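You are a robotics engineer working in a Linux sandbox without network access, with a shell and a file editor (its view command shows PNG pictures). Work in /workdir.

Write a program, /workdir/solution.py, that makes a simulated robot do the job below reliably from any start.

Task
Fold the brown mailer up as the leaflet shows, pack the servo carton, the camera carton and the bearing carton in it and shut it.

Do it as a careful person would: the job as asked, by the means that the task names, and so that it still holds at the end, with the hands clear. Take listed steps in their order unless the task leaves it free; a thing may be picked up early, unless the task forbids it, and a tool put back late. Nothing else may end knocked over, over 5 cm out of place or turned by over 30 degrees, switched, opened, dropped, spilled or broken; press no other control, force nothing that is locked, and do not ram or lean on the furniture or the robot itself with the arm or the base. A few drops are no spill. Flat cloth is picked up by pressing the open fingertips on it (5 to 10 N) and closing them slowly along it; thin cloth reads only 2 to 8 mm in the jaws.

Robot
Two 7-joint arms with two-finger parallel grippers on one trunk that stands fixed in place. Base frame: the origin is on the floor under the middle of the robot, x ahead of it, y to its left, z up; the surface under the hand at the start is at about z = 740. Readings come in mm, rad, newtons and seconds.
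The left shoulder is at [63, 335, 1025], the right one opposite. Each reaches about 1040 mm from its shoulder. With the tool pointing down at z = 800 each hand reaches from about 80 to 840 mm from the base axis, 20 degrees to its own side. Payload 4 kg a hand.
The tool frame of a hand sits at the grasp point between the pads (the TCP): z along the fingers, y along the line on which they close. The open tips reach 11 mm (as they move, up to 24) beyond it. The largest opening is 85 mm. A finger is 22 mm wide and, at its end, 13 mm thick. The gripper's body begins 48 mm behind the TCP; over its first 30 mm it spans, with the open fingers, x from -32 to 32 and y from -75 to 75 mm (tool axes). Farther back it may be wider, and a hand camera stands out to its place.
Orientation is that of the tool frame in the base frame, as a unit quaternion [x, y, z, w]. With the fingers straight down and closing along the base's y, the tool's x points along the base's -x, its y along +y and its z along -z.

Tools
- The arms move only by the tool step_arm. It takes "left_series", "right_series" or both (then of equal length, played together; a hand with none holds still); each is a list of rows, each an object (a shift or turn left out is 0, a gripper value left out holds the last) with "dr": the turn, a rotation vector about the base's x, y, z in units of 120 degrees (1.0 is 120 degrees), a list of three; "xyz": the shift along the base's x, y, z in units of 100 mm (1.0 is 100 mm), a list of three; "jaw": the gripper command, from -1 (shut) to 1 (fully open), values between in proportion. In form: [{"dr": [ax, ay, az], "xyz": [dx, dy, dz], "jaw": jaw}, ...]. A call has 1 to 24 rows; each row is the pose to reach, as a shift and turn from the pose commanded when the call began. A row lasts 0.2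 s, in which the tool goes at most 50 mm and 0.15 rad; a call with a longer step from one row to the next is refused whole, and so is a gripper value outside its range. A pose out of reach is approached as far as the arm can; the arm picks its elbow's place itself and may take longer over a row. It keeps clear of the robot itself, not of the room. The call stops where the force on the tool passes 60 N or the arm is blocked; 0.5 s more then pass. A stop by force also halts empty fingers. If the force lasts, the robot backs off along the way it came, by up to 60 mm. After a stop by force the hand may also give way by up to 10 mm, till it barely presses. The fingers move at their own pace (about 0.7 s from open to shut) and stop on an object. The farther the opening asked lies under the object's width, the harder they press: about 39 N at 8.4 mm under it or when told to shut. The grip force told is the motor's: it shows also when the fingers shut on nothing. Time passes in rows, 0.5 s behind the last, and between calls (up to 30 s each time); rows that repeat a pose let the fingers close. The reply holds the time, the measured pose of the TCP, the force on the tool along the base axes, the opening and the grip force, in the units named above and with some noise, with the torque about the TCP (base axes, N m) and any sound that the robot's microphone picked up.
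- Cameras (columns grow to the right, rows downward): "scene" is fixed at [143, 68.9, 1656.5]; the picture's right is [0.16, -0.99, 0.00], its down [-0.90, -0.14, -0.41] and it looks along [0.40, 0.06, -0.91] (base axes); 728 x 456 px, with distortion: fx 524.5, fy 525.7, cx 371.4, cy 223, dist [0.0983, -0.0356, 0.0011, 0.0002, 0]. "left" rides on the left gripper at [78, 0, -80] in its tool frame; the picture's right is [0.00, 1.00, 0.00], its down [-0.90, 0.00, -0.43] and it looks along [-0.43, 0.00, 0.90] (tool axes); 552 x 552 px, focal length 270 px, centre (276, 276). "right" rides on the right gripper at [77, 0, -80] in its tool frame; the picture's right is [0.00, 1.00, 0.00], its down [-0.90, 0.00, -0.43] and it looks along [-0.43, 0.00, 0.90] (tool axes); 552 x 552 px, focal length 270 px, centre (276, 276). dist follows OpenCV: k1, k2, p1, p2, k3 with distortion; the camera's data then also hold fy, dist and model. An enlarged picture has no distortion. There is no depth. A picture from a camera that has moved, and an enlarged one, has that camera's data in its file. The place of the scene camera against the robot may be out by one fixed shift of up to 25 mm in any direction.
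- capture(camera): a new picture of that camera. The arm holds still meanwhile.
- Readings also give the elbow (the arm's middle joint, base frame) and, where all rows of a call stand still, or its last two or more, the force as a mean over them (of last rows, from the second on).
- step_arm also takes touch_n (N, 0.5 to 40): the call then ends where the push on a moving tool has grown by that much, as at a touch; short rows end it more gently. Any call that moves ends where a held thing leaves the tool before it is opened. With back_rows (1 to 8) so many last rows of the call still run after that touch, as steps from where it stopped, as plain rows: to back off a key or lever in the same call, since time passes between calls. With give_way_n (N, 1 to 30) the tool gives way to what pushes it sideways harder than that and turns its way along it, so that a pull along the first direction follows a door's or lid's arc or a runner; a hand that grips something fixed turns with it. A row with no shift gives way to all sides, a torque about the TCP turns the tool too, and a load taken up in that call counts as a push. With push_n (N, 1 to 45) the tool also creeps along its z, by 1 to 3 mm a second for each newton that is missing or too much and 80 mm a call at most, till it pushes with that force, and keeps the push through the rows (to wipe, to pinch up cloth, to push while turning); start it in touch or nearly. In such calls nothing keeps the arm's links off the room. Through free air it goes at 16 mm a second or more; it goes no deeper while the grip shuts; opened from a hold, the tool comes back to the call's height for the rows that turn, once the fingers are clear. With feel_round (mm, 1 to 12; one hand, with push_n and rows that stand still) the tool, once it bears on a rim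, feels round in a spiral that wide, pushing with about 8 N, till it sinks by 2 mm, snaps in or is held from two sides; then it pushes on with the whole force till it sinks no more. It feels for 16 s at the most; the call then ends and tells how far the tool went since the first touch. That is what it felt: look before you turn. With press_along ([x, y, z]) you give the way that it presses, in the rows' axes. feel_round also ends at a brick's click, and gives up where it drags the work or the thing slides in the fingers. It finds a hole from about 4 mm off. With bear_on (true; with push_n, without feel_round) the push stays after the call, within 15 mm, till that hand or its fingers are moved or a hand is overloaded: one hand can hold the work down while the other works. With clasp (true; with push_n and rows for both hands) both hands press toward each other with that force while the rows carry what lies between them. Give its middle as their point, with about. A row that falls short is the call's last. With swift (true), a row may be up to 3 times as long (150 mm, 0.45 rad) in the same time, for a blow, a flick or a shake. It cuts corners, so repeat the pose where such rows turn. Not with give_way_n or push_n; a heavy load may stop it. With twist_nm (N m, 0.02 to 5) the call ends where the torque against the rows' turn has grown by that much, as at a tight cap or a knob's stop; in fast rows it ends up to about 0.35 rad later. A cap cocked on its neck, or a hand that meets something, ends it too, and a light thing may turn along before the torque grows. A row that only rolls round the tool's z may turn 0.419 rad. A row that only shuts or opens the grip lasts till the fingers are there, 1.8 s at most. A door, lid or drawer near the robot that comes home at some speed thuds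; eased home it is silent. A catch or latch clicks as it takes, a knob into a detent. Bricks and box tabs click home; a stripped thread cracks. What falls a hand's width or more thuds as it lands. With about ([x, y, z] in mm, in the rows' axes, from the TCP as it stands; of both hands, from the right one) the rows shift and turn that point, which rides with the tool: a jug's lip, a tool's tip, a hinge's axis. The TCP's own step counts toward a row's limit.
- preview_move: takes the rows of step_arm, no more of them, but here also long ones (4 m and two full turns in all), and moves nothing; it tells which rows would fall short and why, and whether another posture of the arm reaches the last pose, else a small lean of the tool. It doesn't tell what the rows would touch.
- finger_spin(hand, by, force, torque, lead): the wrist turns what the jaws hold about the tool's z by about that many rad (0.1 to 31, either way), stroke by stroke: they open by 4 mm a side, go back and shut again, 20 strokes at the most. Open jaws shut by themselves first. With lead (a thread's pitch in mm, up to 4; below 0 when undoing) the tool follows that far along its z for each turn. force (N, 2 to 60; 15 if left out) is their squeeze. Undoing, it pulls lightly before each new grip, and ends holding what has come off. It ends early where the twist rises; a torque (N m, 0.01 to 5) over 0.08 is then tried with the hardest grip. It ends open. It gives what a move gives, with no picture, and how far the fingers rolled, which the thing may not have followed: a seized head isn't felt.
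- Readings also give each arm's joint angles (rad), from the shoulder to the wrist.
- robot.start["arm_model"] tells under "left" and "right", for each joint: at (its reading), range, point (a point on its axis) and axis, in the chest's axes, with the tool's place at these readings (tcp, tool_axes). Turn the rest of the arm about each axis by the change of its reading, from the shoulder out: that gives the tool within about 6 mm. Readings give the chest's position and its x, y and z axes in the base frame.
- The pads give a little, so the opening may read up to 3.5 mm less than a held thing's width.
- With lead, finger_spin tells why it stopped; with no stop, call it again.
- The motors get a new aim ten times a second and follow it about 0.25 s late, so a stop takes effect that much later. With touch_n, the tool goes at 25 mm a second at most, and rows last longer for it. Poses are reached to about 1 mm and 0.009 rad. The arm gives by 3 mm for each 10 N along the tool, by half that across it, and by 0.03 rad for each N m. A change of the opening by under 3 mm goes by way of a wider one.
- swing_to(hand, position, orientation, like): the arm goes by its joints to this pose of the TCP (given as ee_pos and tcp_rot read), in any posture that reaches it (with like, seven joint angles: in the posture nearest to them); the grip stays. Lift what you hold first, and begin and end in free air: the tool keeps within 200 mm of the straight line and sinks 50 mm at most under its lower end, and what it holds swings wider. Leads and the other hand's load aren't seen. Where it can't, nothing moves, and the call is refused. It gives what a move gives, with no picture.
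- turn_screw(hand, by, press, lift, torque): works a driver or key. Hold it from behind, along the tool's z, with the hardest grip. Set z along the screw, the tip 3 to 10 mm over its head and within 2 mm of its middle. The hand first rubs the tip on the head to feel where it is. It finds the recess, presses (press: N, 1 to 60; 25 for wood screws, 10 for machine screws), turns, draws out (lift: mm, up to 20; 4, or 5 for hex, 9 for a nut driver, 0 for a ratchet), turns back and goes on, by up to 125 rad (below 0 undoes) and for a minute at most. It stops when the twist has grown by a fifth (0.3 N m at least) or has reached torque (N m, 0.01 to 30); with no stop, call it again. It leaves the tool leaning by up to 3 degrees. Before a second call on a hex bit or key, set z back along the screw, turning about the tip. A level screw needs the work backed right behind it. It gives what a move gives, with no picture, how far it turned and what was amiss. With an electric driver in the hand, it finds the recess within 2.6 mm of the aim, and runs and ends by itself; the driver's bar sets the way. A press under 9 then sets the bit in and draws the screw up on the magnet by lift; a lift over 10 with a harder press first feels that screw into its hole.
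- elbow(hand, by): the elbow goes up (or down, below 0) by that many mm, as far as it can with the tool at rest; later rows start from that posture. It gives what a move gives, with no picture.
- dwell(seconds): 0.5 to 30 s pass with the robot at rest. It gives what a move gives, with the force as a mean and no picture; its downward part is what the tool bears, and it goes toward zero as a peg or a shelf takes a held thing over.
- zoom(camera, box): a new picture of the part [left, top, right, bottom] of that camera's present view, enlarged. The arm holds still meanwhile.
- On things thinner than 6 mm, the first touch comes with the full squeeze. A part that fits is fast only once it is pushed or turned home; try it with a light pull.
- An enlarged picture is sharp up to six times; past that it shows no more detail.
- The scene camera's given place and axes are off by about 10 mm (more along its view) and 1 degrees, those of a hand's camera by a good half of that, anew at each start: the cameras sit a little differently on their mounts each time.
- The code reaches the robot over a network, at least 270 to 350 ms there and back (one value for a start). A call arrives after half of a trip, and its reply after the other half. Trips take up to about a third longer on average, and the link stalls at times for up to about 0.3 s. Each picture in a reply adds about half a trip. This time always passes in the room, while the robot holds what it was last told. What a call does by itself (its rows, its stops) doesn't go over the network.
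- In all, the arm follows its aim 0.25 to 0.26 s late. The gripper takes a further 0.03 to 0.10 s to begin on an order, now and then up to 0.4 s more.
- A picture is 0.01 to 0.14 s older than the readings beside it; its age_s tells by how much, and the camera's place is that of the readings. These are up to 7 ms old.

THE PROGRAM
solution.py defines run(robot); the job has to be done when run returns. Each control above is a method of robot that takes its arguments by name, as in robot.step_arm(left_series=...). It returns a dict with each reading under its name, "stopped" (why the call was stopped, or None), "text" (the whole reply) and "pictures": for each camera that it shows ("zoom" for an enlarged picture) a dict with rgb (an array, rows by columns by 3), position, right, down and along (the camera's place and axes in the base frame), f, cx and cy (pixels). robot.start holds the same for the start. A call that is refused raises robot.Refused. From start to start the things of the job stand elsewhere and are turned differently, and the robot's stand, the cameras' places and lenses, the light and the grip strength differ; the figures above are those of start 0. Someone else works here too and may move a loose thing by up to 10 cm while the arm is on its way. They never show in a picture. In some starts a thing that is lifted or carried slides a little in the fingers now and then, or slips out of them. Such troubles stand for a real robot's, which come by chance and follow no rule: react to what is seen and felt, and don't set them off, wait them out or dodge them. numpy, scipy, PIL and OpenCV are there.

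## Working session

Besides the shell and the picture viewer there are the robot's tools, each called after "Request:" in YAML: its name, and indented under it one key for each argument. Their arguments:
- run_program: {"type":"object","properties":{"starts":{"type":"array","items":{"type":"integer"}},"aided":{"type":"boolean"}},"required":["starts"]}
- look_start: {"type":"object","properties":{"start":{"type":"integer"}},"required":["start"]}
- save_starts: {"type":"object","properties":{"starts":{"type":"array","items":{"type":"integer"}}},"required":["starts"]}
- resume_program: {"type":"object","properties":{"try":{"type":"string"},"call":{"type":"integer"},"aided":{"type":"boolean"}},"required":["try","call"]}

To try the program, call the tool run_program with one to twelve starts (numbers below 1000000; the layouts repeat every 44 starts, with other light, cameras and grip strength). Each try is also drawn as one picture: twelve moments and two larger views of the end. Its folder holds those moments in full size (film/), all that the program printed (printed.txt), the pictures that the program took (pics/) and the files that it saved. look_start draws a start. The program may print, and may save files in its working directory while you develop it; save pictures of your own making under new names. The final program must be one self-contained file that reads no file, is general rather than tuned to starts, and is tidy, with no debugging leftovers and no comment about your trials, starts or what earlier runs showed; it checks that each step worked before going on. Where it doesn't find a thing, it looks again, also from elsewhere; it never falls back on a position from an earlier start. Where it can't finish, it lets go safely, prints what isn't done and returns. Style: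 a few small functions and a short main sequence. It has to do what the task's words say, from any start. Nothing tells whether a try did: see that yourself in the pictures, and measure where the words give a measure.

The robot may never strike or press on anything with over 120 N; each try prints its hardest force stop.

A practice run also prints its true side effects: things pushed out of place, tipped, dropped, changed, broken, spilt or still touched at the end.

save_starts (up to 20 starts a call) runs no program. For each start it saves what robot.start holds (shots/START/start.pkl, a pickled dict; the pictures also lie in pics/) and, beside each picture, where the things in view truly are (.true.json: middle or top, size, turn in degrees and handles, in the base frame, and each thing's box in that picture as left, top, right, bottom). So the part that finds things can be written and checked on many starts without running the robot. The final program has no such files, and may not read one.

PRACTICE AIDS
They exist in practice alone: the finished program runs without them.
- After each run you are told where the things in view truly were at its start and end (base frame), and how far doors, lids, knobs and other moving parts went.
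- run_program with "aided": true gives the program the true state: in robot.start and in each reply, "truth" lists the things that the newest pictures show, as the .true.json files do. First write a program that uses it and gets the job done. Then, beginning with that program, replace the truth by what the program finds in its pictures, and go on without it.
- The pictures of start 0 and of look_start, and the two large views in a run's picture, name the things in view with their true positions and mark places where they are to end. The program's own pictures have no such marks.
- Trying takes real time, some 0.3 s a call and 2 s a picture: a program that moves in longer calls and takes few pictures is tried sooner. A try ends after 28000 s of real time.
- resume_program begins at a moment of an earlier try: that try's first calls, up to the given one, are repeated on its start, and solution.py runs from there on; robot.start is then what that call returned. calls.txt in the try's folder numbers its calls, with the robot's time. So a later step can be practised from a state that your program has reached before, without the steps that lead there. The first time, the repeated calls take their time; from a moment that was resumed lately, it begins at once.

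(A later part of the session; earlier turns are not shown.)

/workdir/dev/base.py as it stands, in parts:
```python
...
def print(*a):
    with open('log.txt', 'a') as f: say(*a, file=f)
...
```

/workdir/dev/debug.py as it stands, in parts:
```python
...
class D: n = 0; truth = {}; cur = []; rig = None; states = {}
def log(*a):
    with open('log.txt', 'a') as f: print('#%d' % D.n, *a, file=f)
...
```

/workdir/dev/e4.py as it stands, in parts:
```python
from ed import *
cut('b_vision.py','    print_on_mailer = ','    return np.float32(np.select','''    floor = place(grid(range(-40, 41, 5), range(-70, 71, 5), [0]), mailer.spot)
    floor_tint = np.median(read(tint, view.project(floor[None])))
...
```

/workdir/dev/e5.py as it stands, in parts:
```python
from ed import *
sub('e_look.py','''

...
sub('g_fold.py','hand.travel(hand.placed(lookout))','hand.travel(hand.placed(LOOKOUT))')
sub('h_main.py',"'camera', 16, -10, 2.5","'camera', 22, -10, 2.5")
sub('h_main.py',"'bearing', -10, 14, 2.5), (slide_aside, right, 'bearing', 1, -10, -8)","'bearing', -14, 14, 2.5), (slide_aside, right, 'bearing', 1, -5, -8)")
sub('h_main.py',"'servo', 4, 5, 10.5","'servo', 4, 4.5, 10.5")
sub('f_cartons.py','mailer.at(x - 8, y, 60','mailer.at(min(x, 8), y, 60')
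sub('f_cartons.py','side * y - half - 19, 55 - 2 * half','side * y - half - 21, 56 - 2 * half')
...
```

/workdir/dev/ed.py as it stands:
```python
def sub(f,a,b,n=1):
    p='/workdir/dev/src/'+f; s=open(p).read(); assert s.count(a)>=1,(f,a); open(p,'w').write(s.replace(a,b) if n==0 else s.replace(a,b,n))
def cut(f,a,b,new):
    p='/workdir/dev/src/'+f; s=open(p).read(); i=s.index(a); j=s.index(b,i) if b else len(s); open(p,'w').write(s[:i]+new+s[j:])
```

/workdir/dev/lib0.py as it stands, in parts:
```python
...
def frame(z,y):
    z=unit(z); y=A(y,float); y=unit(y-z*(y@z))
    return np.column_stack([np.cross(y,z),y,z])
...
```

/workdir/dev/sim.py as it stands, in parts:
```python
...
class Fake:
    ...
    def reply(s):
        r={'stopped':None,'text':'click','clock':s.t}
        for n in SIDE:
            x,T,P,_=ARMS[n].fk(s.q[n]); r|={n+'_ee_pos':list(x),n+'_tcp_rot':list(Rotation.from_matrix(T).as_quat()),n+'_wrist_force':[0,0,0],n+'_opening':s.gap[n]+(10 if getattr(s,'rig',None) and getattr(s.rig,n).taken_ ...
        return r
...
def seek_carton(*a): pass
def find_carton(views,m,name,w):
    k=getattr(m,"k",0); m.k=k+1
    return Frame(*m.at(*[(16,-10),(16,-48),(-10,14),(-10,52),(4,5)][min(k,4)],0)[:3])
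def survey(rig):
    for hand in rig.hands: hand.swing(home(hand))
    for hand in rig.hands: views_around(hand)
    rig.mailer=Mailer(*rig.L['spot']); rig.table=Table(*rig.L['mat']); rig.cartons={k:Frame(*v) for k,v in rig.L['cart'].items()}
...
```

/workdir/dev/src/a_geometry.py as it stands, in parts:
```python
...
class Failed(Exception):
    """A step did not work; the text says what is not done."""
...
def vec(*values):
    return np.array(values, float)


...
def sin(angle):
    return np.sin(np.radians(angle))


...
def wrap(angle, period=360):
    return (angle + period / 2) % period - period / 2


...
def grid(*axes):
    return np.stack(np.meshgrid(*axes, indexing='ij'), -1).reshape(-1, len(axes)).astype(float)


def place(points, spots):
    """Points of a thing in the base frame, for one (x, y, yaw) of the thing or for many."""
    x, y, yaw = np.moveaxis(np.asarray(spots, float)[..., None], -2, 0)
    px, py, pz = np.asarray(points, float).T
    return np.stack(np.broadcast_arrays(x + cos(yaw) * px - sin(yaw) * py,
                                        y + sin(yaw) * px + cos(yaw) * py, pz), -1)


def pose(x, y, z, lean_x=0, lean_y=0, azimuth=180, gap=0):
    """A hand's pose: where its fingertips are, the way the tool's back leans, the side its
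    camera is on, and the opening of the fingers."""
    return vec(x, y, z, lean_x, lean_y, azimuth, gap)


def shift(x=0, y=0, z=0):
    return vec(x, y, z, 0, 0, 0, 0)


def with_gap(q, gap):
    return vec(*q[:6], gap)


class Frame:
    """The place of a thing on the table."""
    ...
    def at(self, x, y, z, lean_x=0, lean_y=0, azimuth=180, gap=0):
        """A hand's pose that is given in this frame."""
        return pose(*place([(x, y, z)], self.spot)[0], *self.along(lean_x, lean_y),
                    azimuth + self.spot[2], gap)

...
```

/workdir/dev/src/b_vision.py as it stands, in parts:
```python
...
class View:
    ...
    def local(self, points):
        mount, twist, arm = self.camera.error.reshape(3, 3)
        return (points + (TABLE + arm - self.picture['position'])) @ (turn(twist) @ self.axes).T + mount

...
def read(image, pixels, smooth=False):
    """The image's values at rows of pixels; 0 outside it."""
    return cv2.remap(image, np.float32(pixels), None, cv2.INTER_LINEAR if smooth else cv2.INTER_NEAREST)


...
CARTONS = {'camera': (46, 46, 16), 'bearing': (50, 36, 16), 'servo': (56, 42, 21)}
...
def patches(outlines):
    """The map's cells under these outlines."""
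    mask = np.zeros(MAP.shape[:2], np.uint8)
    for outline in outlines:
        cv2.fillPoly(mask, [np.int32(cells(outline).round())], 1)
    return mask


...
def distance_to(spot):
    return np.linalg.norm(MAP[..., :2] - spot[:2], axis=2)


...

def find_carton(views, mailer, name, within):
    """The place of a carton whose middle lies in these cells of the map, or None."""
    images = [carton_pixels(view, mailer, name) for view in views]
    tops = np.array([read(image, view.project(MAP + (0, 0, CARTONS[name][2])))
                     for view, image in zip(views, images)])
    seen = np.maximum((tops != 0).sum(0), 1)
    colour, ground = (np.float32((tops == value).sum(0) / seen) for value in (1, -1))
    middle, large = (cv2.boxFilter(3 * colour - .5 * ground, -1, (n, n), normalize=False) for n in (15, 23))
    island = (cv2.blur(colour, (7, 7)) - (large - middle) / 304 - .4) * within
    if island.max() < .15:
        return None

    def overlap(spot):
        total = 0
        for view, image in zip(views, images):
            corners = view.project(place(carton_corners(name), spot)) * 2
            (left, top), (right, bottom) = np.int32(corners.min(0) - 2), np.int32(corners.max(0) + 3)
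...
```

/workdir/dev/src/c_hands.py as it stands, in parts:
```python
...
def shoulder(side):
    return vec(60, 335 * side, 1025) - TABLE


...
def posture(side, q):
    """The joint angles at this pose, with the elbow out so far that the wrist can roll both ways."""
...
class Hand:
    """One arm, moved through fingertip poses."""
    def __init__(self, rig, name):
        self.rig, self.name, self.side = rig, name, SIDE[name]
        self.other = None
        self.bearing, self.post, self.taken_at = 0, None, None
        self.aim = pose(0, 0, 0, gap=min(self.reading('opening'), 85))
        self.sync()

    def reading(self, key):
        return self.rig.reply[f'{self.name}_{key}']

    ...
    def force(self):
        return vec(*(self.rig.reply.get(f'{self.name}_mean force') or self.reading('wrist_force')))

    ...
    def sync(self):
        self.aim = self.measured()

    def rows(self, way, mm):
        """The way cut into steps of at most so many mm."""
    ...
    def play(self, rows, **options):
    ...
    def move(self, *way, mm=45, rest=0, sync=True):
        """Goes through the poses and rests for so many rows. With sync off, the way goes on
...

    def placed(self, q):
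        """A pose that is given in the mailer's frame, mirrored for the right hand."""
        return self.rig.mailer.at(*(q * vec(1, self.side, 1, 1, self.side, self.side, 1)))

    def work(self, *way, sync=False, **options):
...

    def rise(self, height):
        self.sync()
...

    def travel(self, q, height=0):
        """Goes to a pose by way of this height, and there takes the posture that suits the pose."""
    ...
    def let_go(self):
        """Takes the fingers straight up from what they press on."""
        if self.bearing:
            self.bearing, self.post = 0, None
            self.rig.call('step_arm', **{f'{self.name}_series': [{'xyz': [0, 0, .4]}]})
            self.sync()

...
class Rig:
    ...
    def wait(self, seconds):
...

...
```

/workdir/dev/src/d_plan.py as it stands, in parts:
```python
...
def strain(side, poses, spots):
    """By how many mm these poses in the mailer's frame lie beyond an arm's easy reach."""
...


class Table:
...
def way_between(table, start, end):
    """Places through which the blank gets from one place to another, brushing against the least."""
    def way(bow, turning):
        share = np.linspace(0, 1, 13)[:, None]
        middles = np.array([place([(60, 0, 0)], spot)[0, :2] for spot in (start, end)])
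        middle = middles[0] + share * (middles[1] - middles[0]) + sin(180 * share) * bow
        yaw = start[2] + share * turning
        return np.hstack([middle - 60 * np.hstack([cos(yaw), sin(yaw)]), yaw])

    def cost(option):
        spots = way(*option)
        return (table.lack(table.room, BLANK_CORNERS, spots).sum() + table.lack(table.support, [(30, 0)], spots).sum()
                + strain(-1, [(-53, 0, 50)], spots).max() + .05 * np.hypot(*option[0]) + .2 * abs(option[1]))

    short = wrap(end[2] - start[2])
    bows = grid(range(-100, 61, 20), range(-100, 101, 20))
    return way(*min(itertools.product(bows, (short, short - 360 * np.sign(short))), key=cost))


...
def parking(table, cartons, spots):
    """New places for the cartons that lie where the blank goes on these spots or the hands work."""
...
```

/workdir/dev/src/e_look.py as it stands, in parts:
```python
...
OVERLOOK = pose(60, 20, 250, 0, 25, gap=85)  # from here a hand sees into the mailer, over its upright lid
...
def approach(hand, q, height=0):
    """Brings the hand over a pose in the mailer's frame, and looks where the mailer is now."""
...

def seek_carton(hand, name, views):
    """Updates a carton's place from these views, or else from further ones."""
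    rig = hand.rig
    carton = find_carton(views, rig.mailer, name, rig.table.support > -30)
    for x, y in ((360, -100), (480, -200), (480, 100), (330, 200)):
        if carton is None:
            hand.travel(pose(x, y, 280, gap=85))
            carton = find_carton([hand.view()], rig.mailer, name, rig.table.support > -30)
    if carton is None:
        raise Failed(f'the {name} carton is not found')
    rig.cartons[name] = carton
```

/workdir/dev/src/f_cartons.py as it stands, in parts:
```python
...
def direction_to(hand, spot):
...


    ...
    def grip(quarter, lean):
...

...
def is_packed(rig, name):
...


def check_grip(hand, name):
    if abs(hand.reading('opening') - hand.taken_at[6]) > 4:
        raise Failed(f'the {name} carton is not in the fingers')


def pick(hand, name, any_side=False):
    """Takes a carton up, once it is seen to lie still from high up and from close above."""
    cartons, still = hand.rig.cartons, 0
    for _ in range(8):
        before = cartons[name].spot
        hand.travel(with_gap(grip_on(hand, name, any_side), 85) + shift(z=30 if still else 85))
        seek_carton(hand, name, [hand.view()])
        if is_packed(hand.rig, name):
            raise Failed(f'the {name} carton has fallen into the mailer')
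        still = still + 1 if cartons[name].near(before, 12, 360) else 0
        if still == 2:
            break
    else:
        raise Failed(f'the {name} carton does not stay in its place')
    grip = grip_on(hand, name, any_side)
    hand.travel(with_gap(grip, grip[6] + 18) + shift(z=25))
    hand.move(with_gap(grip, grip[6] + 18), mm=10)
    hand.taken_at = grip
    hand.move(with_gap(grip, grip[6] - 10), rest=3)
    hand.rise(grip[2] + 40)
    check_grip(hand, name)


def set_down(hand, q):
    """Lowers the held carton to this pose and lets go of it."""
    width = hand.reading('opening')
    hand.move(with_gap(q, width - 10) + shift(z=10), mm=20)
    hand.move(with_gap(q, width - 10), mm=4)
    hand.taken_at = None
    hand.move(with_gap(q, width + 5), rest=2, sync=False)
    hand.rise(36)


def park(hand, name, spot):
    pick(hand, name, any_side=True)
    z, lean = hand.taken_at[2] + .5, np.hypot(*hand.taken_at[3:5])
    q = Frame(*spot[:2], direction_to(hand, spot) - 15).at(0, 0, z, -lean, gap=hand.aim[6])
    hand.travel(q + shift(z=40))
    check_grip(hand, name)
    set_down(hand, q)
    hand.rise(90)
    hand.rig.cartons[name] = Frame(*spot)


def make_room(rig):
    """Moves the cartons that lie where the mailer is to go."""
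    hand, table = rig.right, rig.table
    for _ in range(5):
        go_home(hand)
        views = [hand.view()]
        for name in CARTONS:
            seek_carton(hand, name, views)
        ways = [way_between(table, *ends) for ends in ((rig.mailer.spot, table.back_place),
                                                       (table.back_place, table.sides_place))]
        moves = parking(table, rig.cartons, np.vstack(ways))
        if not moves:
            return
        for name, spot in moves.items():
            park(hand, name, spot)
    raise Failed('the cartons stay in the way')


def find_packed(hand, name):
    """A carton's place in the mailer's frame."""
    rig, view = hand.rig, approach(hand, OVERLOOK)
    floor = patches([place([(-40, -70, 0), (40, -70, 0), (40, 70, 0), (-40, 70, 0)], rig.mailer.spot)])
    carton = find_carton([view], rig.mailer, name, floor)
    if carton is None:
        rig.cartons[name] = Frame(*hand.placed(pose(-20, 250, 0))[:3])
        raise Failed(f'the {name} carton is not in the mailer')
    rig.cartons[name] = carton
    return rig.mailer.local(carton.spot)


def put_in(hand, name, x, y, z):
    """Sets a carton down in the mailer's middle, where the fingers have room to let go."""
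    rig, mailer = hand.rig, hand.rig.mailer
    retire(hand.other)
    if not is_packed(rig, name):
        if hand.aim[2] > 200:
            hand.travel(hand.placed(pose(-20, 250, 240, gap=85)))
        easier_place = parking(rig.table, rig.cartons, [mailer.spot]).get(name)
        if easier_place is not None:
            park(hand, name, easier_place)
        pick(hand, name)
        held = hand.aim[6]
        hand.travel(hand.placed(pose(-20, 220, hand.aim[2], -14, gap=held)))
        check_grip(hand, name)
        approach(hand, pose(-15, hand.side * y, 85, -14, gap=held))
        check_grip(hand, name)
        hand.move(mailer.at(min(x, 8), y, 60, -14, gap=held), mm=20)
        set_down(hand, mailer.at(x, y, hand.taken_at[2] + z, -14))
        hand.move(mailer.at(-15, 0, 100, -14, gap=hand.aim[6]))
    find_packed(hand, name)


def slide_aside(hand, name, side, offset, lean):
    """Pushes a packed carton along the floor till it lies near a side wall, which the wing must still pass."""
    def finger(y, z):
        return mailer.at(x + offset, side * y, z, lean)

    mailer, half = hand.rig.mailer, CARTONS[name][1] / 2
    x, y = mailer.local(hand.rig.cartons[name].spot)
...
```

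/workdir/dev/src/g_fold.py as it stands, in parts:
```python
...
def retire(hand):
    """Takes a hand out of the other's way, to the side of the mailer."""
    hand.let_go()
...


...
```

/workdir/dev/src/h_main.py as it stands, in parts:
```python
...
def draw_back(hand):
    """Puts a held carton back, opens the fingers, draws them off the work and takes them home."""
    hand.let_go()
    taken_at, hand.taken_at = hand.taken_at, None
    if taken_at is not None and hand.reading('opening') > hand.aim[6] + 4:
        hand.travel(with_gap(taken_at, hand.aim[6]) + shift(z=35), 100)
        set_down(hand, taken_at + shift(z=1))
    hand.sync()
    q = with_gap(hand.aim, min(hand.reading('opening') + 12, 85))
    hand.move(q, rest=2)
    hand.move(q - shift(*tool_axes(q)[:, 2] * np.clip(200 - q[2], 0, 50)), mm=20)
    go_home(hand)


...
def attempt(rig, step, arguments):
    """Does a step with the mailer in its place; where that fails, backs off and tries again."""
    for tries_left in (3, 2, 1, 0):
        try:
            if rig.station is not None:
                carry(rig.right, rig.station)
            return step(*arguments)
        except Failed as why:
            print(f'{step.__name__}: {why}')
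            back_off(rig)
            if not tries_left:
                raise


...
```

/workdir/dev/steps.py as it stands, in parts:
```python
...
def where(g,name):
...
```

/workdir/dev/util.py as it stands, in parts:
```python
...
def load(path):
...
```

View /workdir/dev/s.png

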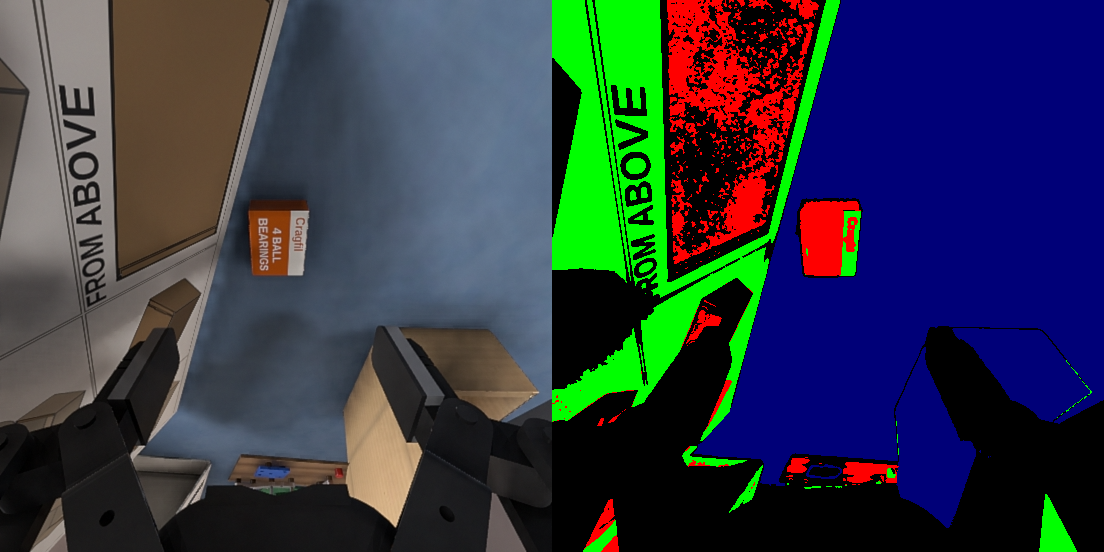

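```bash
cd /workdir && rm -rf dev/src_069 && cp -r dev/src dev/src_069 && cd dev && python3 - <<'E'
from ed import *
# hand: load, slip stop, lower
sub('c_hands.py',"self.bearing, self.post, self.taken_at = 0, None, None\n","self.bearing, self.post = 0, None\n        self.load, self.taken_at = None, None\n")
sub('c_hands.py',"""                self.sync()
                stops += 1
""","""                self.sync()
                self.check_grip()
                stops += 1
""")
sub('c_hands.py',"""    def placed(self, q):""","""    def lower(self, q):
        \"\"\"Goes down to this pose, or to just over what the fingers or their load meet before.\"\"\"
        if self.play(self.rows([q], 5), touch_n=6):
            self.sync()
            self.move(self.aim + shift(z=2), sync=False)

    def check_grip(self):
        if self.load and abs(self.reading('opening') - self.taken_at[6]) > 4:
            self.rig.cartons[self.load].spot[:2] = self.aim[:2]
            raise Failed(f'the {self.load} carton is not in the fingers')

    def placed(self, q):""")
# seek
cut('e_look.py',"def seek_carton(",None,'''def seek_carton(hand, name, views):
    """Updates a carton's place from these views, or else from further ones."""
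    rig = hand.rig
    likely = (rig.table.support > -30) * (distance_to(shoulder(hand.side)) < 850)
    if name in rig.cartons:
        likely = likely * np.where(distance_to(rig.cartons[name].spot) < 130, 1, .6)
    carton = find_carton(views, rig.mailer, name, likely)
    for x, y in ((360, -100), (480, 100), (480, -200), (330, 200)):
        if carton is None:
            hand.travel(pose(x, y, 280, gap=85))
            carton = find_carton([hand.view()], rig.mailer, name, likely)
    if carton is None:
        raise Failed(f'the {name} carton is not found')
    rig.cartons[name] = carton


''')
sub('b_vision.py','''def find_carton(views, mailer, name, within):
    """The place of a carton whose middle lies in these cells of the map, or None."""''','''def find_carton(views, mailer, name, likely):
    """The place of a carton, or None; likely is a map of where its middle may lie."""''')
sub('b_vision.py',"- .4) * within","- .4) * likely")
sub('d_plan.py',"""    bows = grid(range(-100, 61, 20), range(-100, 101, 20))
    return way(*min(itertools.product(bows, (short, short - 360 * np.sign(short))), key=cost))""","""    turnings = [short, short - 360 * np.sign(short)] if abs(short) > 90 else [short]
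    return way(*min(itertools.product(grid(range(-100, 61, 20), range(-100, 101, 20)), turnings), key=cost))""")
cut('f_cartons.py',"def check_grip(","def pick(","")
sub('f_cartons.py',"""    hand.taken_at = grip
    hand.move(with_gap(grip, grip[6] - 10), rest=3)
    hand.rise(grip[2] + 40)
    check_grip(hand, name)
""","""    hand.move(with_gap(grip, grip[6] - 10), rest=3)
    hand.load, hand.taken_at = name, grip
    hand.check_grip()
    hand.rise(grip[2] + 40)
    hand.check_grip()
""")
cut('f_cartons.py',"def set_down(","def make_room(",'''def set_down(hand, q):
    """Lowers the held carton to this pose and lets go of it."""
    width = hand.reading('opening')
    hand.move(with_gap(q, width - 10) + shift(z=22), mm=20)
    hand.check_grip()
    hand.load = None
    hand.lower(with_gap(q, width - 10))
    hand.move(with_gap(hand.aim, width + 5), rest=2, sync=False)
    hand.rise(40)


def park(hand, name, spot):
    pick(hand, name, any_side=True)
    z, lean = hand.taken_at[2] + .5, np.hypot(*hand.taken_at[3:5])
    q = Frame(*spot[:2], direction_to(hand, spot) - 15).at(0, 0, z, -lean, gap=hand.aim[6])
    hand.travel(q + shift(z=40))
    set_down(hand, q)
    hand.rise(90)
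    hand.rig.cartons[name] = Frame(*spot)


''')
cut('f_cartons.py',"def find_packed(",None,'''def find_packed(hand, name):
    """A carton's x, y and turn in the mailer's frame."""
    rig, view = hand.rig, approach(hand, OVERLOOK)
    floor = patches([place([(-40, -70, 0), (40, -70, 0), (40, 70, 0), (-40, 70, 0)], rig.mailer.spot)])
    carton = find_carton([view], rig.mailer, name, floor)
    if carton is None:
        rig.cartons[name] = Frame(*rig.mailer.at(-100, 0, 0)[:3])
        raise Failed(f'the {name} carton is not in the mailer')
    rig.cartons[name] = carton
    return *rig.mailer.local(carton.spot), wrap(carton.spot[2] - rig.mailer.spot[2], 90)


def fetch(hand, name, y):
    """Carries a carton low over the table to the mailer's front, where it is easy to take up again if it slips."""
    rig, mailer = hand.rig, hand.rig.mailer
    if hand.aim[2] > 200:
        hand.travel(hand.placed(pose(-20, 250, 240, gap=85)))
    easier_place = parking(rig.table, rig.cartons, [mailer.spot]).get(name)
    if easier_place is not None and mailer.local(rig.cartons[name].spot)[0] > -60:
        park(hand, name, easier_place)
    pick(hand, name)
    (here_x, here_y), z, held = mailer.local(hand.aim[:3]), hand.aim[2], hand.aim[6]
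    if hand.side * here_y > 110:
        hand.travel(hand.placed(pose(np.clip(here_x, -96, -20), 220, z, -14, gap=held)))
        hand.work(pose(-96, 150, z, -14, gap=held))
    hand.travel(mailer.at(-96, y, z, -14, gap=held))
    approach(hand, pose(-96, hand.side * y, 85, -14, gap=held))
    hand.check_grip()


def straighten(hand, name, seen, x, y):
    """Closes the fingers on a packed carton that lies amiss, which turns it square, and slides it to x, y."""
    mailer, (length, width, _) = hand.rig.mailer, CARTONS[name]
    wide = min(width + length * abs(sin(seen[2])) + 14, 75)
    over = mailer.at(max(seen[0], -24), np.clip(seen[1], -15, 15), 0, -8, gap=wide)
    hand.travel(over + shift(z=100), 240)
    hand.move(over + shift(z=50), mm=20)
    hand.lower(over + shift(z=6))
    hand.move(with_gap(hand.aim, width - 6), rest=3, sync=False)
    hand.move(mailer.at(x, y, hand.aim[2], -8, gap=width - 6), mm=8, sync=False)
    hand.move(with_gap(hand.aim, hand.reading('opening') + 5), rest=2, sync=False)
    hand.rise(40)
    hand.move(mailer.at(-15, 0, 100, -8, gap=hand.aim[6]))


def put_in(hand, name, x, y, z):
    """Sets a carton down in the mailer's middle, where the fingers have room to let go."""
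    mailer = hand.rig.mailer
    retire(hand.other)
    if not is_packed(hand.rig, name):
        fetch(hand, name, y)
        hand.move(*[mailer.at(min(x, 8), y, height, -14, gap=hand.aim[6]) for height in (85, 60)], mm=25)
        set_down(hand, mailer.at(x, y, hand.taken_at[2] + z, -14))
        hand.move(mailer.at(-15, 0, 100, -14, gap=hand.aim[6]))
    for tries_left in (2, 1, 0):
        seen = find_packed(hand, name)
        if tries_left and (abs(seen - vec(x, y, 0)) > (8, 10, 10)).any():
            straighten(hand, name, seen, x, y)
        else:
            return


def slide_aside(hand, name, side, offset, lean):
    """Pushes a packed carton along the floor till it lies near a side wall, which the wing must still pass."""
    def finger(y, z):
        return mailer.at(x + offset, side * y, z, lean)

    mailer, half = hand.rig.mailer, CARTONS[name][1] / 2
    x, y = mailer.local(hand.rig.cartons[name].spot)
    for _ in range(3):
        if side * y + half > 65:
            return
        start, end = side * y - half - 21, 56 - 2 * half
        hand.travel(mailer.at(-15, side * start, 100, lean), 240)
        hand.move(finger(start, 40), rest=1)
        hand.lower(finger(start, 9))
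        hand.move(finger(end, hand.aim[2]), mm=8, rest=1)
        hand.move(finger(end - 3, hand.aim[2]), finger(end - 3, 40), mailer.at(-15, 0, 100, lean))
        x, y, _ = find_packed(hand, name)
    print(f'the {name} carton stays in the middle, so the next one will lie on it')


''')
cut('h_main.py',"    taken_at, hand.taken_at = hand.taken_at, None","    hand.sync()\n    q =",'''    held, hand.load = hand.load and hand.reading('opening') > hand.aim[6] + 4, None
    if held:
        hand.travel(with_gap(hand.taken_at, hand.aim[6]) + shift(z=35), 100)
        set_down(hand, hand.taken_at + shift(z=1))
''')
sub('h_main.py',"for tries_left in (3, 2, 1, 0):","for tries_left in (4, 3, 2, 1, 0):")
E
cd /workdir; sed -i 's/def find_carton(views, mailer, name, within)/def find_carton(views, mailer, name, within)/' dev/debug.py
sed -i "s/getattr(s.rig,n).taken_at is not None/s.gap[n]<=getattr(s,'hold',0)/" dev/sim.py; grep -n "hold" dev/sim.py | cut -c1-80; tail -5 dev/src/e_look.py; head -3 dev/src/f_cartons.py; tail -4 dev/src/d_plan.py
```

```text
35:            x,T,P,_=ARMS[n].fk(s.q[n]); r|={n+'_ee_pos':list(x),n+'_tcp_rot':
    if carton is None:
        raise Failed(f'the {name} carton is not found')
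    rig.cartons[name] = carton


# ---------------------------------------------------------------- handling the cartons

def direction_to(hand, spot):
            places[name] = moves[name] = MAP.reshape(-1, 3)[best]
    return moves
```

```bash
cd /workdir && cd dev && python3 - <<'E'
from ed import *
sub('c_hands.py',"""            self.move(self.aim + shift(z=2), sync=False)
""","""            self.move(self.aim + shift(z=2 + .3 * self.force()[2]), sync=False)
            self.sync()
""")
s=open('sim.py').read()
i=s.index('def find_carton('); j=s.index('def survey(')
s=s[:i]+'''def find_carton(views,m,name,w):
    k=getattr(m,"k",0); m.k=k+1
    return Frame(*m.at(*[(-20,-10),(21,-10),(21,-46),(-24,14),(-14,14),(-12,52),(-15,5),(4,5)][min(k,7)],0)[:2],m.spot[2])
Hand.check_grip=lambda s:None
'''+s[j:]
open('sim.py','w').write(s)
E
cd /workdir; time python3 dev/sim.py 16:21
```

```text
16 put_in | Rj7(1) 7@38
17 slide_aside | 
18 put_in | Rj7(6) 6@1 6@34 7@4
19 slide_aside | 
20 put_in | Rj7(5) 0@16 4@41 5@3
time 297.0
real	0m42.809s
user	1m18.918s
sys	0m0.212s
```

```bash
cd /workdir && python3 - <<'E'
import pickle,numpy as np
r=pickle.load(open('dev/sim.pk','rb'))
for n,key in ((16,'20'),(1,'18')):
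    t=[x for x in r[n][3] if x[0].startswith(key)]
    k=[i for i,x in enumerate(t) if not isinstance(x[2],str) and abs(x[2][6])>160]
    print(n,len(t),k[0],k[-1])
    for i,x in enumerate(t[:k[-1]+25]):
        if isinstance(x[2],str) or i%4==0: print(i,x[1:] if isinstance(x[2],str) else x[2])
E
```

```text
16 138 8 24
0 [  1  64 -92  64  56  85 123]
4 [-12  57 -91  79  56  94 122]
7 ('right', 'SWING', 0, array([-15.,  56., -91.,  82.,  56.,  95., 123.]), array([ -15.,   56.,  -91.,   82.,   56.,   95., -164.]), array([ 497., -139.,  991.]))
8 [ -15   56  -91   82   56   95 -164]
12 [ -36   59  -91  118   60   66 -170]
16 [ -36   60  -75  128   72   47 -175]
18 ('right', 'SWING', 7, array([ -36.,   59.,  -73.,  128.,   71.,   45., -174.]), array([ -30.,   47.,  -58.,  128.,   58.,   30., -161.]), array([ 379., -200.,  791.]))
20 [ -30   47  -58  128   57   30 -160]
24 [ -25   47  -49  129   59   23 -161]
28 [ -25   45  -48  129   56   23 -158]
31 ('right', 'SWING', 23, array([ -31.,   43.,  -58.,  127.,   48.,   30., -152.]), array([-39.,  67., -86., 127.,  72.,  59.,  61.]), array([ 379., -203.,  813.]))
32 [-39  67 -86 127  72  59  61]
36 [-26  64 -84 127  80  63  69]
40 [-13  62 -81 124  86  69  81]
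44 [ -1  62 -79 119  84  71  76]
48 [ 22  66 -75  99  82  76  74]
1 132 11 29
0 [  1  59 -82  65  46  80 128]
4 [-12  51 -81  79  47  87 128]
8 [-22  55 -82  87  56  81 142]
12 [-32  70 -82  86  72  70 169]
14 ('right', 'SWING', 3, array([-32.,  71., -82.,  86.,  73.,  70., 169.]), array([-32.,  81., -96.,  86.,  85.,  83., 166.]), array([ 638., -255.,  841.]))
16 [-32  83 -95  87  87  82 165]
20 [-33  86 -94  89  89  80 165]
24 [-33  88 -92  89  91  79 164]
28 [-33  84 -95  88  88  82 165]
32 [-24  80 -92 105  91  82 122]
36 [-11  76 -91 115  91  85  87]
40 [  4  75 -89 115  90  87  73]
44 [ 22  76 -86  99  90  88  72]
48 [ 21  72 -89  97  86  91  74]
52 [ 19  74 -88  84  88  90  89]
```

```bash
cd /workdir && python3 - <<'E'
import numpy as np
exec(''.join(open(f).read() for f in sorted(glob.glob('dev/src/*.py')))) if (glob:=__import__('glob')) else 0
for x,y in ((380,-200),(500,-100),(640,-250),(650,0),(370,120)):
    d=np.degrees(np.arctan2(y+335,x-60))
    print((x,y),[(off,int(posture(-1,q)[6]),int(posture(-1,q)[5]),int(strain(-1,[q],(0,0,0)))) for off in (-160,-135,-110,-60,0,30,50,70) for q in [Frame(x,y,d+off).at(0,0,6,-14)]])
E
W=150 dev/lg 06 'SHORT' | grep -B1 SHORT | tail -20
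```

```text
(380, -200) [(-160, -46, 83, 0), (-135, -28, 85, 0), (-110, -11, 86, 0), (-60, 25, 83, 0), (0, 86, 70, 0), (30, 127, 61, 0), (50, 156, 57, 0), (70, -159, 29, 0)]
(500, -100) [(-160, -25, 91, 0), (-135, -6, 92, 0), (-110, 12, 91, 0), (-60, 50, 84, 0), (0, 110, 68, 0), (30, 149, 62, 0), (50, -167, 36, 0), (70, -155, 62, 0)]
(640, -250) [(-160, -10, 97, 0), (-135, 8, 96, 0), (-110, 26, 93, 0), (-60, 64, 84, 0), (0, 123, 68, 0), (30, 161, 63, 0), (50, -155, 44, 0), (70, -144, 67, 0)]
(650, 0) [(-160, 11, 104, 56), (-135, 34, 102, 39), (-110, 48, 97, 11), (-60, 80, 84, 0), (0, 138, 69, 0), (30, -172, 50, 0), (50, -157, 68, 0), (70, -130, 73, 0)]
(370, 120) [(-160, -16, 94, 0), (-135, 2, 94, 0), (-110, 20, 92, 0), (-60, 58, 84, 0), (0, 117, 68, 0), (30, 156, 62, 0), (50, -160, 40, 0), (70, -149, 65, 0)]
== 065_start37
#75 SHORT right [ 0. -0.  9.  0. -0.  0.] [ 45.  72. -72.  85.  70.  74.  39.]
#76 SHORT right [-11.   3.   9.   0.  -0.   0.] [ 45.  72. -72.  85.  70.  74.  39.]
--
== 067_start37
#75 SHORT right [ 1.  0. 10.  0.  0. -0.] [ 45.  72. -72.  85.  70.  74.  39.]
--
== 068_start25
#75 SHORT left [-1. -0.  9. -0.  0. -0.] [ 17.  54. -69. 145.  83.  50.  22.]
#99 SHORT left [-1. -0.  9.  0.  0. -0.] [  9.  62. -86. 145.  76.  65.  25.]
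--
== 068_start69
#76 SHORT left [ 0.  0.  9.  0. -0.  0.] [ 16.  57. -72. 144.  82.  53.  23.]
```

```bash
cd /workdir && cat > dev/x_drop.py <<'E'

# ---- practice: let go of the carton on the way in
_fetch = fetch
def fetch(hand, name, y):
    _fetch(hand, name, y)
    done = D.__dict__.get('dropped') or set(); D.dropped = done
    if name not in done:
        done.add(name)
        rng = np.random.default_rng(int(abs(hand.rig.robot.start['left_ee_pos'][0]) * 10) + len(name) + SEED)
        if rng.random() < DROP_P:
            x, dy, z = DROPS[rng.integers(len(DROPS))]; g = hand.aim[6]
            hand.move(hand.rig.mailer.at(x, y + dy, z, -14, gap=g), rest=1)
            log('DROP', name, x, y + dy, z)
            hand.move(with_gap(hand.aim, g + 24), rest=2); hand.rig.wait(1)
            hand.move(with_gap(hand.aim, g), rest=2)
            hand.check_grip()
SEED, DROP_P, DROPS = 0, .7, ((-96, -90, 46), (-96, -40, 46), (-96, 0, 85), (-80, 0, 85), (-62, 0, 85), (-42, 0, 85), (-28, 0, 85), (-15, 0, 85))
E
cat >> dev/debug.py <<'E'
_straighten = straighten
def straighten(hand, name, seen, *a):
    log('STRAIGHTEN', name, vec(*seen)); _straighten(hand, name, seen, *a)
_lower = Hand.lower
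def lower(self, q):
    _lower(self, q)
    if self.aim[2] > q[2] + 1: log('LOWER', '%.1f over' % (self.aim[2] - q[2]), local(self))
Hand.lower = lower
E
dev/mk 0: fail=12 extra=dev/x_drop.py
```

```text
1658 lines 21:37
```

Request:
run_program:
  starts: [18,19,20,21,23,26,27,28,29,30,7,22]
  aided: true

```text
start 18: the program ran to its end; ended at 1318 s after 633 calls; force stops 0; side effects: none; picture: runs/070_start18/film.png
truly, at the start (base frame, mm): brown mailer middle [473.0, 155.0, 741.0], turned -91.0 degrees; servo carton middle [605.0, -86.0, 750.0], turned 161.0 degrees; brown mailer inside top [477.0, 155.0, 742.0], turned -91.0 degrees; camera carton middle [455.0, -183.0, 748.0], turned -177.0 degrees; bearing carton middle [551.0, -212.0, 748.0], turned 114.0 degrees; brown mailer left outer wall middle [475.0, 273.0, 741.0], turned to -0.0 degrees (shut 90.0, open 0.0); brown mailer left back ear middle [554.0, 261.0, 741.0], turned to 0.0 degrees (shut 90.0, open 0.0); brown mailer left wall top middle [475.0, 306.0, 741.0], turned to -0.0 degrees (shut 90.0, open 0.0); brown mailer back wall middle [554.0, 154.0, 741.0], turned to -0.0 degrees (shut 90.0, open 0.0); brown mailer left front ear middle [394.0, 263.0, 741.0], turned to -0.0 degrees (shut 90.0, open 0.0); brown mailer left inner wall middle [476.0, 338.0, 741.0], turned to -0.0 degrees (shut 90.0, open 0.0); brown mailer front wall middle [391.0, 157.0, 741.0], turned to 0.0 degrees (shut 90.0, open 0.0); brown mailer left lid wing middle [636.0, 252.0, 741.0], turned to 0.0 degrees (shut 90.0, open 0.0); brown mailer lid middle [634.0, 153.0, 741.0], turned to -0.0 degrees (shut 90.0, open 0.0); pin cap middle [460.0, 418.0, 752.0], turned 90.0 degrees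; brown mailer right back ear middle [551.0, 47.0, 741.0], turned to 0.0 degrees (shut 90.0, open 0.0)
truly, at the end (base frame, mm): brown mailer middle [472.0, 140.0, 741.0], turned -77.0 degrees; claw link middle [395.0, 495.0, 757.0], turned -90.0 degrees; pin cap middle [395.0, 418.0, 752.0], turned 90.0 degrees; gear arm middle [460.0, 495.0, 757.0], turned -90.0 degrees; pin cap middle [460.0, 418.0, 752.0], turned 90.0 degrees; brown mailer right wall top middle [490.0, 58.0, 802.0], turned to 86.6 degrees (shut 90.0, open 0.0); parts board middle [510.0, 470.0, 747.0], turned -90.0 degrees; brown mailer right lid wing middle [489.0, 65.0, 778.0], turned to 90.3 degrees (shut 90.0, open 0.0); brown mailer right outer wall middle [491.0, 55.0, 772.0], turned to 89.6 degrees (shut 90.0, open 0.0); brown mailer right inner wall middle [489.0, 61.0, 773.0], turned to 92.7 degrees (shut 90.0, open 0.0); right claw finger middle [582.0, 512.0, 764.0], turned -90.0 degrees; brown mailer lid middle [472.0, 140.0, 800.0], turned to 90.8 degrees (shut 90.0, open 0.0); brown mailer left wall top middle [453.0, 223.0, 802.0], turned to 87.7 degrees (shut 90.0, open 0.0); brown mailer front wall middle [421.0, 129.0, 771.0], turned to 89.3 degrees (shut 90.0, open 0.0); brown mailer tuck flap middle [424.0, 130.0, 772.0], turned to 88.8 degrees (shut 90.0, open 0.0); gear cover middle [588.0, 428.0, 756.0], turned -90.0 degrees
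truly, parts that move: brown mailer left outer wall turns from 90 (shut) to 0 (open) degrees: -0 at the start, -0 to 90.5 on the way, 89.5 at the end; brown mailer left back ear turns from 90 (shut) to 0 (open) degrees: 0 at the start, -0.9 to 146.4 on the way, 90.2 at the end; brown mailer left wall top turns from 90 (shut) to 0 (open) degrees: -0 at the start, -2.9 to 88.4 on the way, 87.7 at the end; brown mailer back wall turns from 90 (shut) to 0 (open) degrees: -0 at the start, -0 to 141.8 on the way, 91.1 at the end; brown mailer left front ear turns from 90 (shut) to 0 (open) degrees: -0 at the start, -13.8 to 149.5 on the way, 90.3 at the end; brown mailer left inner wall turns from 90 (shut) to 0 (open) degrees: -0 at the start, -0 to 126.7 on the way, 91.6 at the end; brown mailer front wall turns from 90 (shut) to 0 (open) degrees: 0 at the start, 0 to 145 on the way, 89.3 at the end; brown mailer left lid wing turns from 90 (shut) to 0 (open) degrees: 0 at the start, 0 to 162.2 on the way, 90.4 at the end
put_in: the bearing carton is not in the fingers
put_in: the servo carton is not in the fingers
The mailer is folded, packed and shut.

start 19: the program ran to its end; ended at 1413 s after 700 calls; force stops 0; side effects: none; picture: runs/070_start19/film.png
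truly, at the start (base frame, mm): brown mailer middle [354.0, 90.0, 741.0], turned -100.0 degrees; servo carton middle [397.0, -186.0, 750.0], turned -77.0 degrees; brown mailer inside top [358.0, 89.0, 742.0], turned -100.0 degrees; camera carton middle [445.0, -92.0, 748.0], turned -118.0 degrees; bearing carton middle [601.0, -111.0, 748.0], turned -147.0 degrees; brown mailer back wall middle [435.0, 75.0, 741.0], turned to -0.0 degrees (shut 90.0, open 0.0); brown mailer left back ear middle [452.0, 181.0, 741.0], turned to 0.0 degrees (shut 90.0, open 0.0); brown mailer lid middle [513.0, 61.0, 741.0], turned to -0.0 degrees (shut 90.0, open 0.0); brown mailer left lid wing middle [532.0, 159.0, 741.0], turned to 0.0 degrees (shut 90.0, open 0.0); brown mailer left outer wall middle [376.0, 206.0, 741.0], turned to -0.0 degrees (shut 90.0, open 0.0); brown mailer left wall top middle [382.0, 238.0, 741.0], turned to -0.0 degrees (shut 90.0, open 0.0); brown mailer right back ear middle [414.0, -29.0, 741.0], turned to 0.0 degrees (shut 90.0, open 0.0); brown mailer left inner wall middle [387.0, 270.0, 741.0], turned to -0.0 degrees (shut 90.0, open 0.0); brown mailer right inner wall middle [321.0, -90.0, 741.0], turned to -0.0 degrees (shut 90.0, open 0.0); brown mailer tuck flap middle [589.0, 47.0, 741.0], turned to -0.0 degrees (shut 90.0, open 0.0); brown mailer right lid wing middle [496.0, -37.0, 741.0], turned to 0.0 degrees (shut 90.0, open 0.0)
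truly, at the end (base frame, mm): brown mailer middle [475.0, 140.0, 741.0], turned -78.0 degrees; gear arm middle [360.0, 495.0, 757.0], turned -90.0 degrees; pin cap middle [360.0, 418.0, 752.0], turned 90.0 degrees; claw link middle [295.0, 495.0, 757.0], turned -90.0 degrees; parts board middle [410.0, 470.0, 747.0], turned -90.0 degrees; pin cap middle [295.0, 418.0, 752.0], turned 90.0 degrees; right claw finger middle [482.0, 512.0, 764.0], turned -90.0 degrees; brown mailer right wall top middle [492.0, 57.0, 802.0], turned to 85.4 degrees (shut 90.0, open 0.0); gear cover middle [488.0, 428.0, 756.0], turned -90.0 degrees; brown mailer right lid wing middle [491.0, 64.0, 778.0], turned to 89.9 degrees (shut 90.0, open 0.0); brown mailer right outer wall middle [493.0, 54.0, 772.0], turned to 89.6 degrees (shut 90.0, open 0.0); brown mailer right inner wall middle [491.0, 61.0, 773.0], turned to 93.9 degrees (shut 90.0, open 0.0); brown mailer lid middle [475.0, 140.0, 801.0], turned to 90.4 degrees (shut 90.0, open 0.0); brown mailer tuck flap middle [427.0, 130.0, 773.0], turned to 89.2 degrees (shut 90.0, open 0.0); brown mailer front wall middle [425.0, 130.0, 771.0], turned to 89.5 degrees (shut 90.0, open 0.0); brown mailer left wall top middle [458.0, 223.0, 802.0], turned to 84.3 degrees (shut 90.0, open 0.0)
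truly, parts that move: brown mailer back wall turns from 90 (shut) to 0 (open) degrees: -0 at the start, -0.1 to 92.4 on the way, 90.9 at the end; brown mailer left back ear turns from 90 (shut) to 0 (open) degrees: 0 at the start, -1 to 151.6 on the way, 90 at the end; brown mailer lid turns from 90 (shut) to 0 (open) degrees: -0 at the start, -2.5 to 90.8 on the way, 90.4 at the end; brown mailer left lid wing turns from 90 (shut) to 0 (open) degrees: 0 at the start, 0 to 164.5 on the way, 90.7 at the end; brown mailer left outer wall turns from 90 (shut) to 0 (open) degrees: -0 at the start, -0.1 to 90.5 on the way, 89.6 at the end; brown mailer left wall top turns from 90 (shut) to 0 (open) degrees: -0 at the start, -1.7 to 88.5 on the way, 84.3 at the end; brown mailer right back ear turns from 90 (shut) to 0 (open) degrees: 0 at the start, -7.5 to 150 on the way, 89.5 at the end; brown mailer left inner wall turns from 90 (shut) to 0 (open) degrees: -0 at the start, -0 to 127.2 on the way, 95 at the end
fold_ear: the mailer has slid away
put_in: the camera carton is not in the fingers
put_in: the bearing carton is not in the fingers
put_in: the servo carton is not in the fingers
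The mailer is folded, packed and shut.

start 20: the program ran to its end; ended at 1455 s after 708 calls; force stops 0; side effects: none; picture: runs/070_start20/film.png
truly, at the start (base frame, mm): brown mailer middle [353.0, 103.0, 741.0], turned -56.0 degrees; servo carton middle [520.0, -96.0, 750.0], turned -19.0 degrees; brown mailer inside top [356.0, 105.0, 742.0], turned -56.0 degrees; camera carton middle [569.0, -3.0, 748.0], turned 44.0 degrees; bearing carton middle [298.0, -78.0, 748.0], turned 167.0 degrees; blue plug middle [478.0, -335.0, 745.0], turned -90.0 degrees; brown mailer tuck flap middle [551.0, 236.0, 741.0], turned to -0.0 degrees (shut 90.0, open 0.0); blue plug middle [478.0, -395.0, 745.0], turned -90.0 degrees; brown mailer left lid wing middle [432.0, 276.0, 741.0], turned to 0.0 degrees (shut 90.0, open 0.0); leaflet middle [735.0, 215.0, 873.0], turned -94.0 degrees; wiring chart middle [746.0, -425.0, 864.0], turned -90.0 degrees; gear cover middle [488.0, 478.0, 756.0], turned -90.0 degrees; brown mailer lid middle [487.0, 193.0, 741.0], turned to -0.0 degrees (shut 90.0, open 0.0); red plug middle [479.0, -474.0, 746.0], turned -90.0 degrees; blue lead middle [371.0, -365.0, 742.0]; brown mailer left back ear middle [360.0, 236.0, 741.0], turned to 0.0 degrees (shut 90.0, open 0.0)
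truly, at the end (base frame, mm): brown mailer middle [467.0, 122.0, 741.0], turned -80.0 degrees; pin cap middle [360.0, 468.0, 752.0], turned 90.0 degrees; gear arm middle [360.0, 545.0, 757.0], turned -90.0 degrees; pin cap middle [295.0, 468.0, 752.0], turned 90.0 degrees; brown mailer right wall top middle [482.0, 38.0, 802.0], turned to 88.3 degrees (shut 90.0, open 0.0); claw link middle [295.0, 545.0, 757.0], turned -90.0 degrees; parts board middle [410.0, 520.0, 747.0], turned -90.0 degrees; gear cover middle [488.0, 478.0, 756.0], turned -90.0 degrees; brown mailer right front ear middle [453.0, 34.0, 770.0], turned to 89.4 degrees (shut 90.0, open 0.0); right claw finger middle [482.0, 562.0, 764.0], turned -90.0 degrees; brown mailer right lid wing middle [481.0, 46.0, 778.0], turned to 90.9 degrees (shut 90.0, open 0.0); brown mailer right outer wall middle [482.0, 36.0, 772.0], turned to 89.5 degrees (shut 90.0, open 0.0); brown mailer right inner wall middle [481.0, 42.0, 772.0], turned to 91.0 degrees (shut 90.0, open 0.0); brown mailer lid middle [468.0, 122.0, 800.0], turned to 91.4 degrees (shut 90.0, open 0.0); brown mailer front wall middle [417.0, 113.0, 771.0], turned to 89.8 degrees (shut 90.0, open 0.0); brown mailer tuck flap middle [419.0, 113.0, 771.0], turned to 88.1 degrees (shut 90.0, open 0.0)
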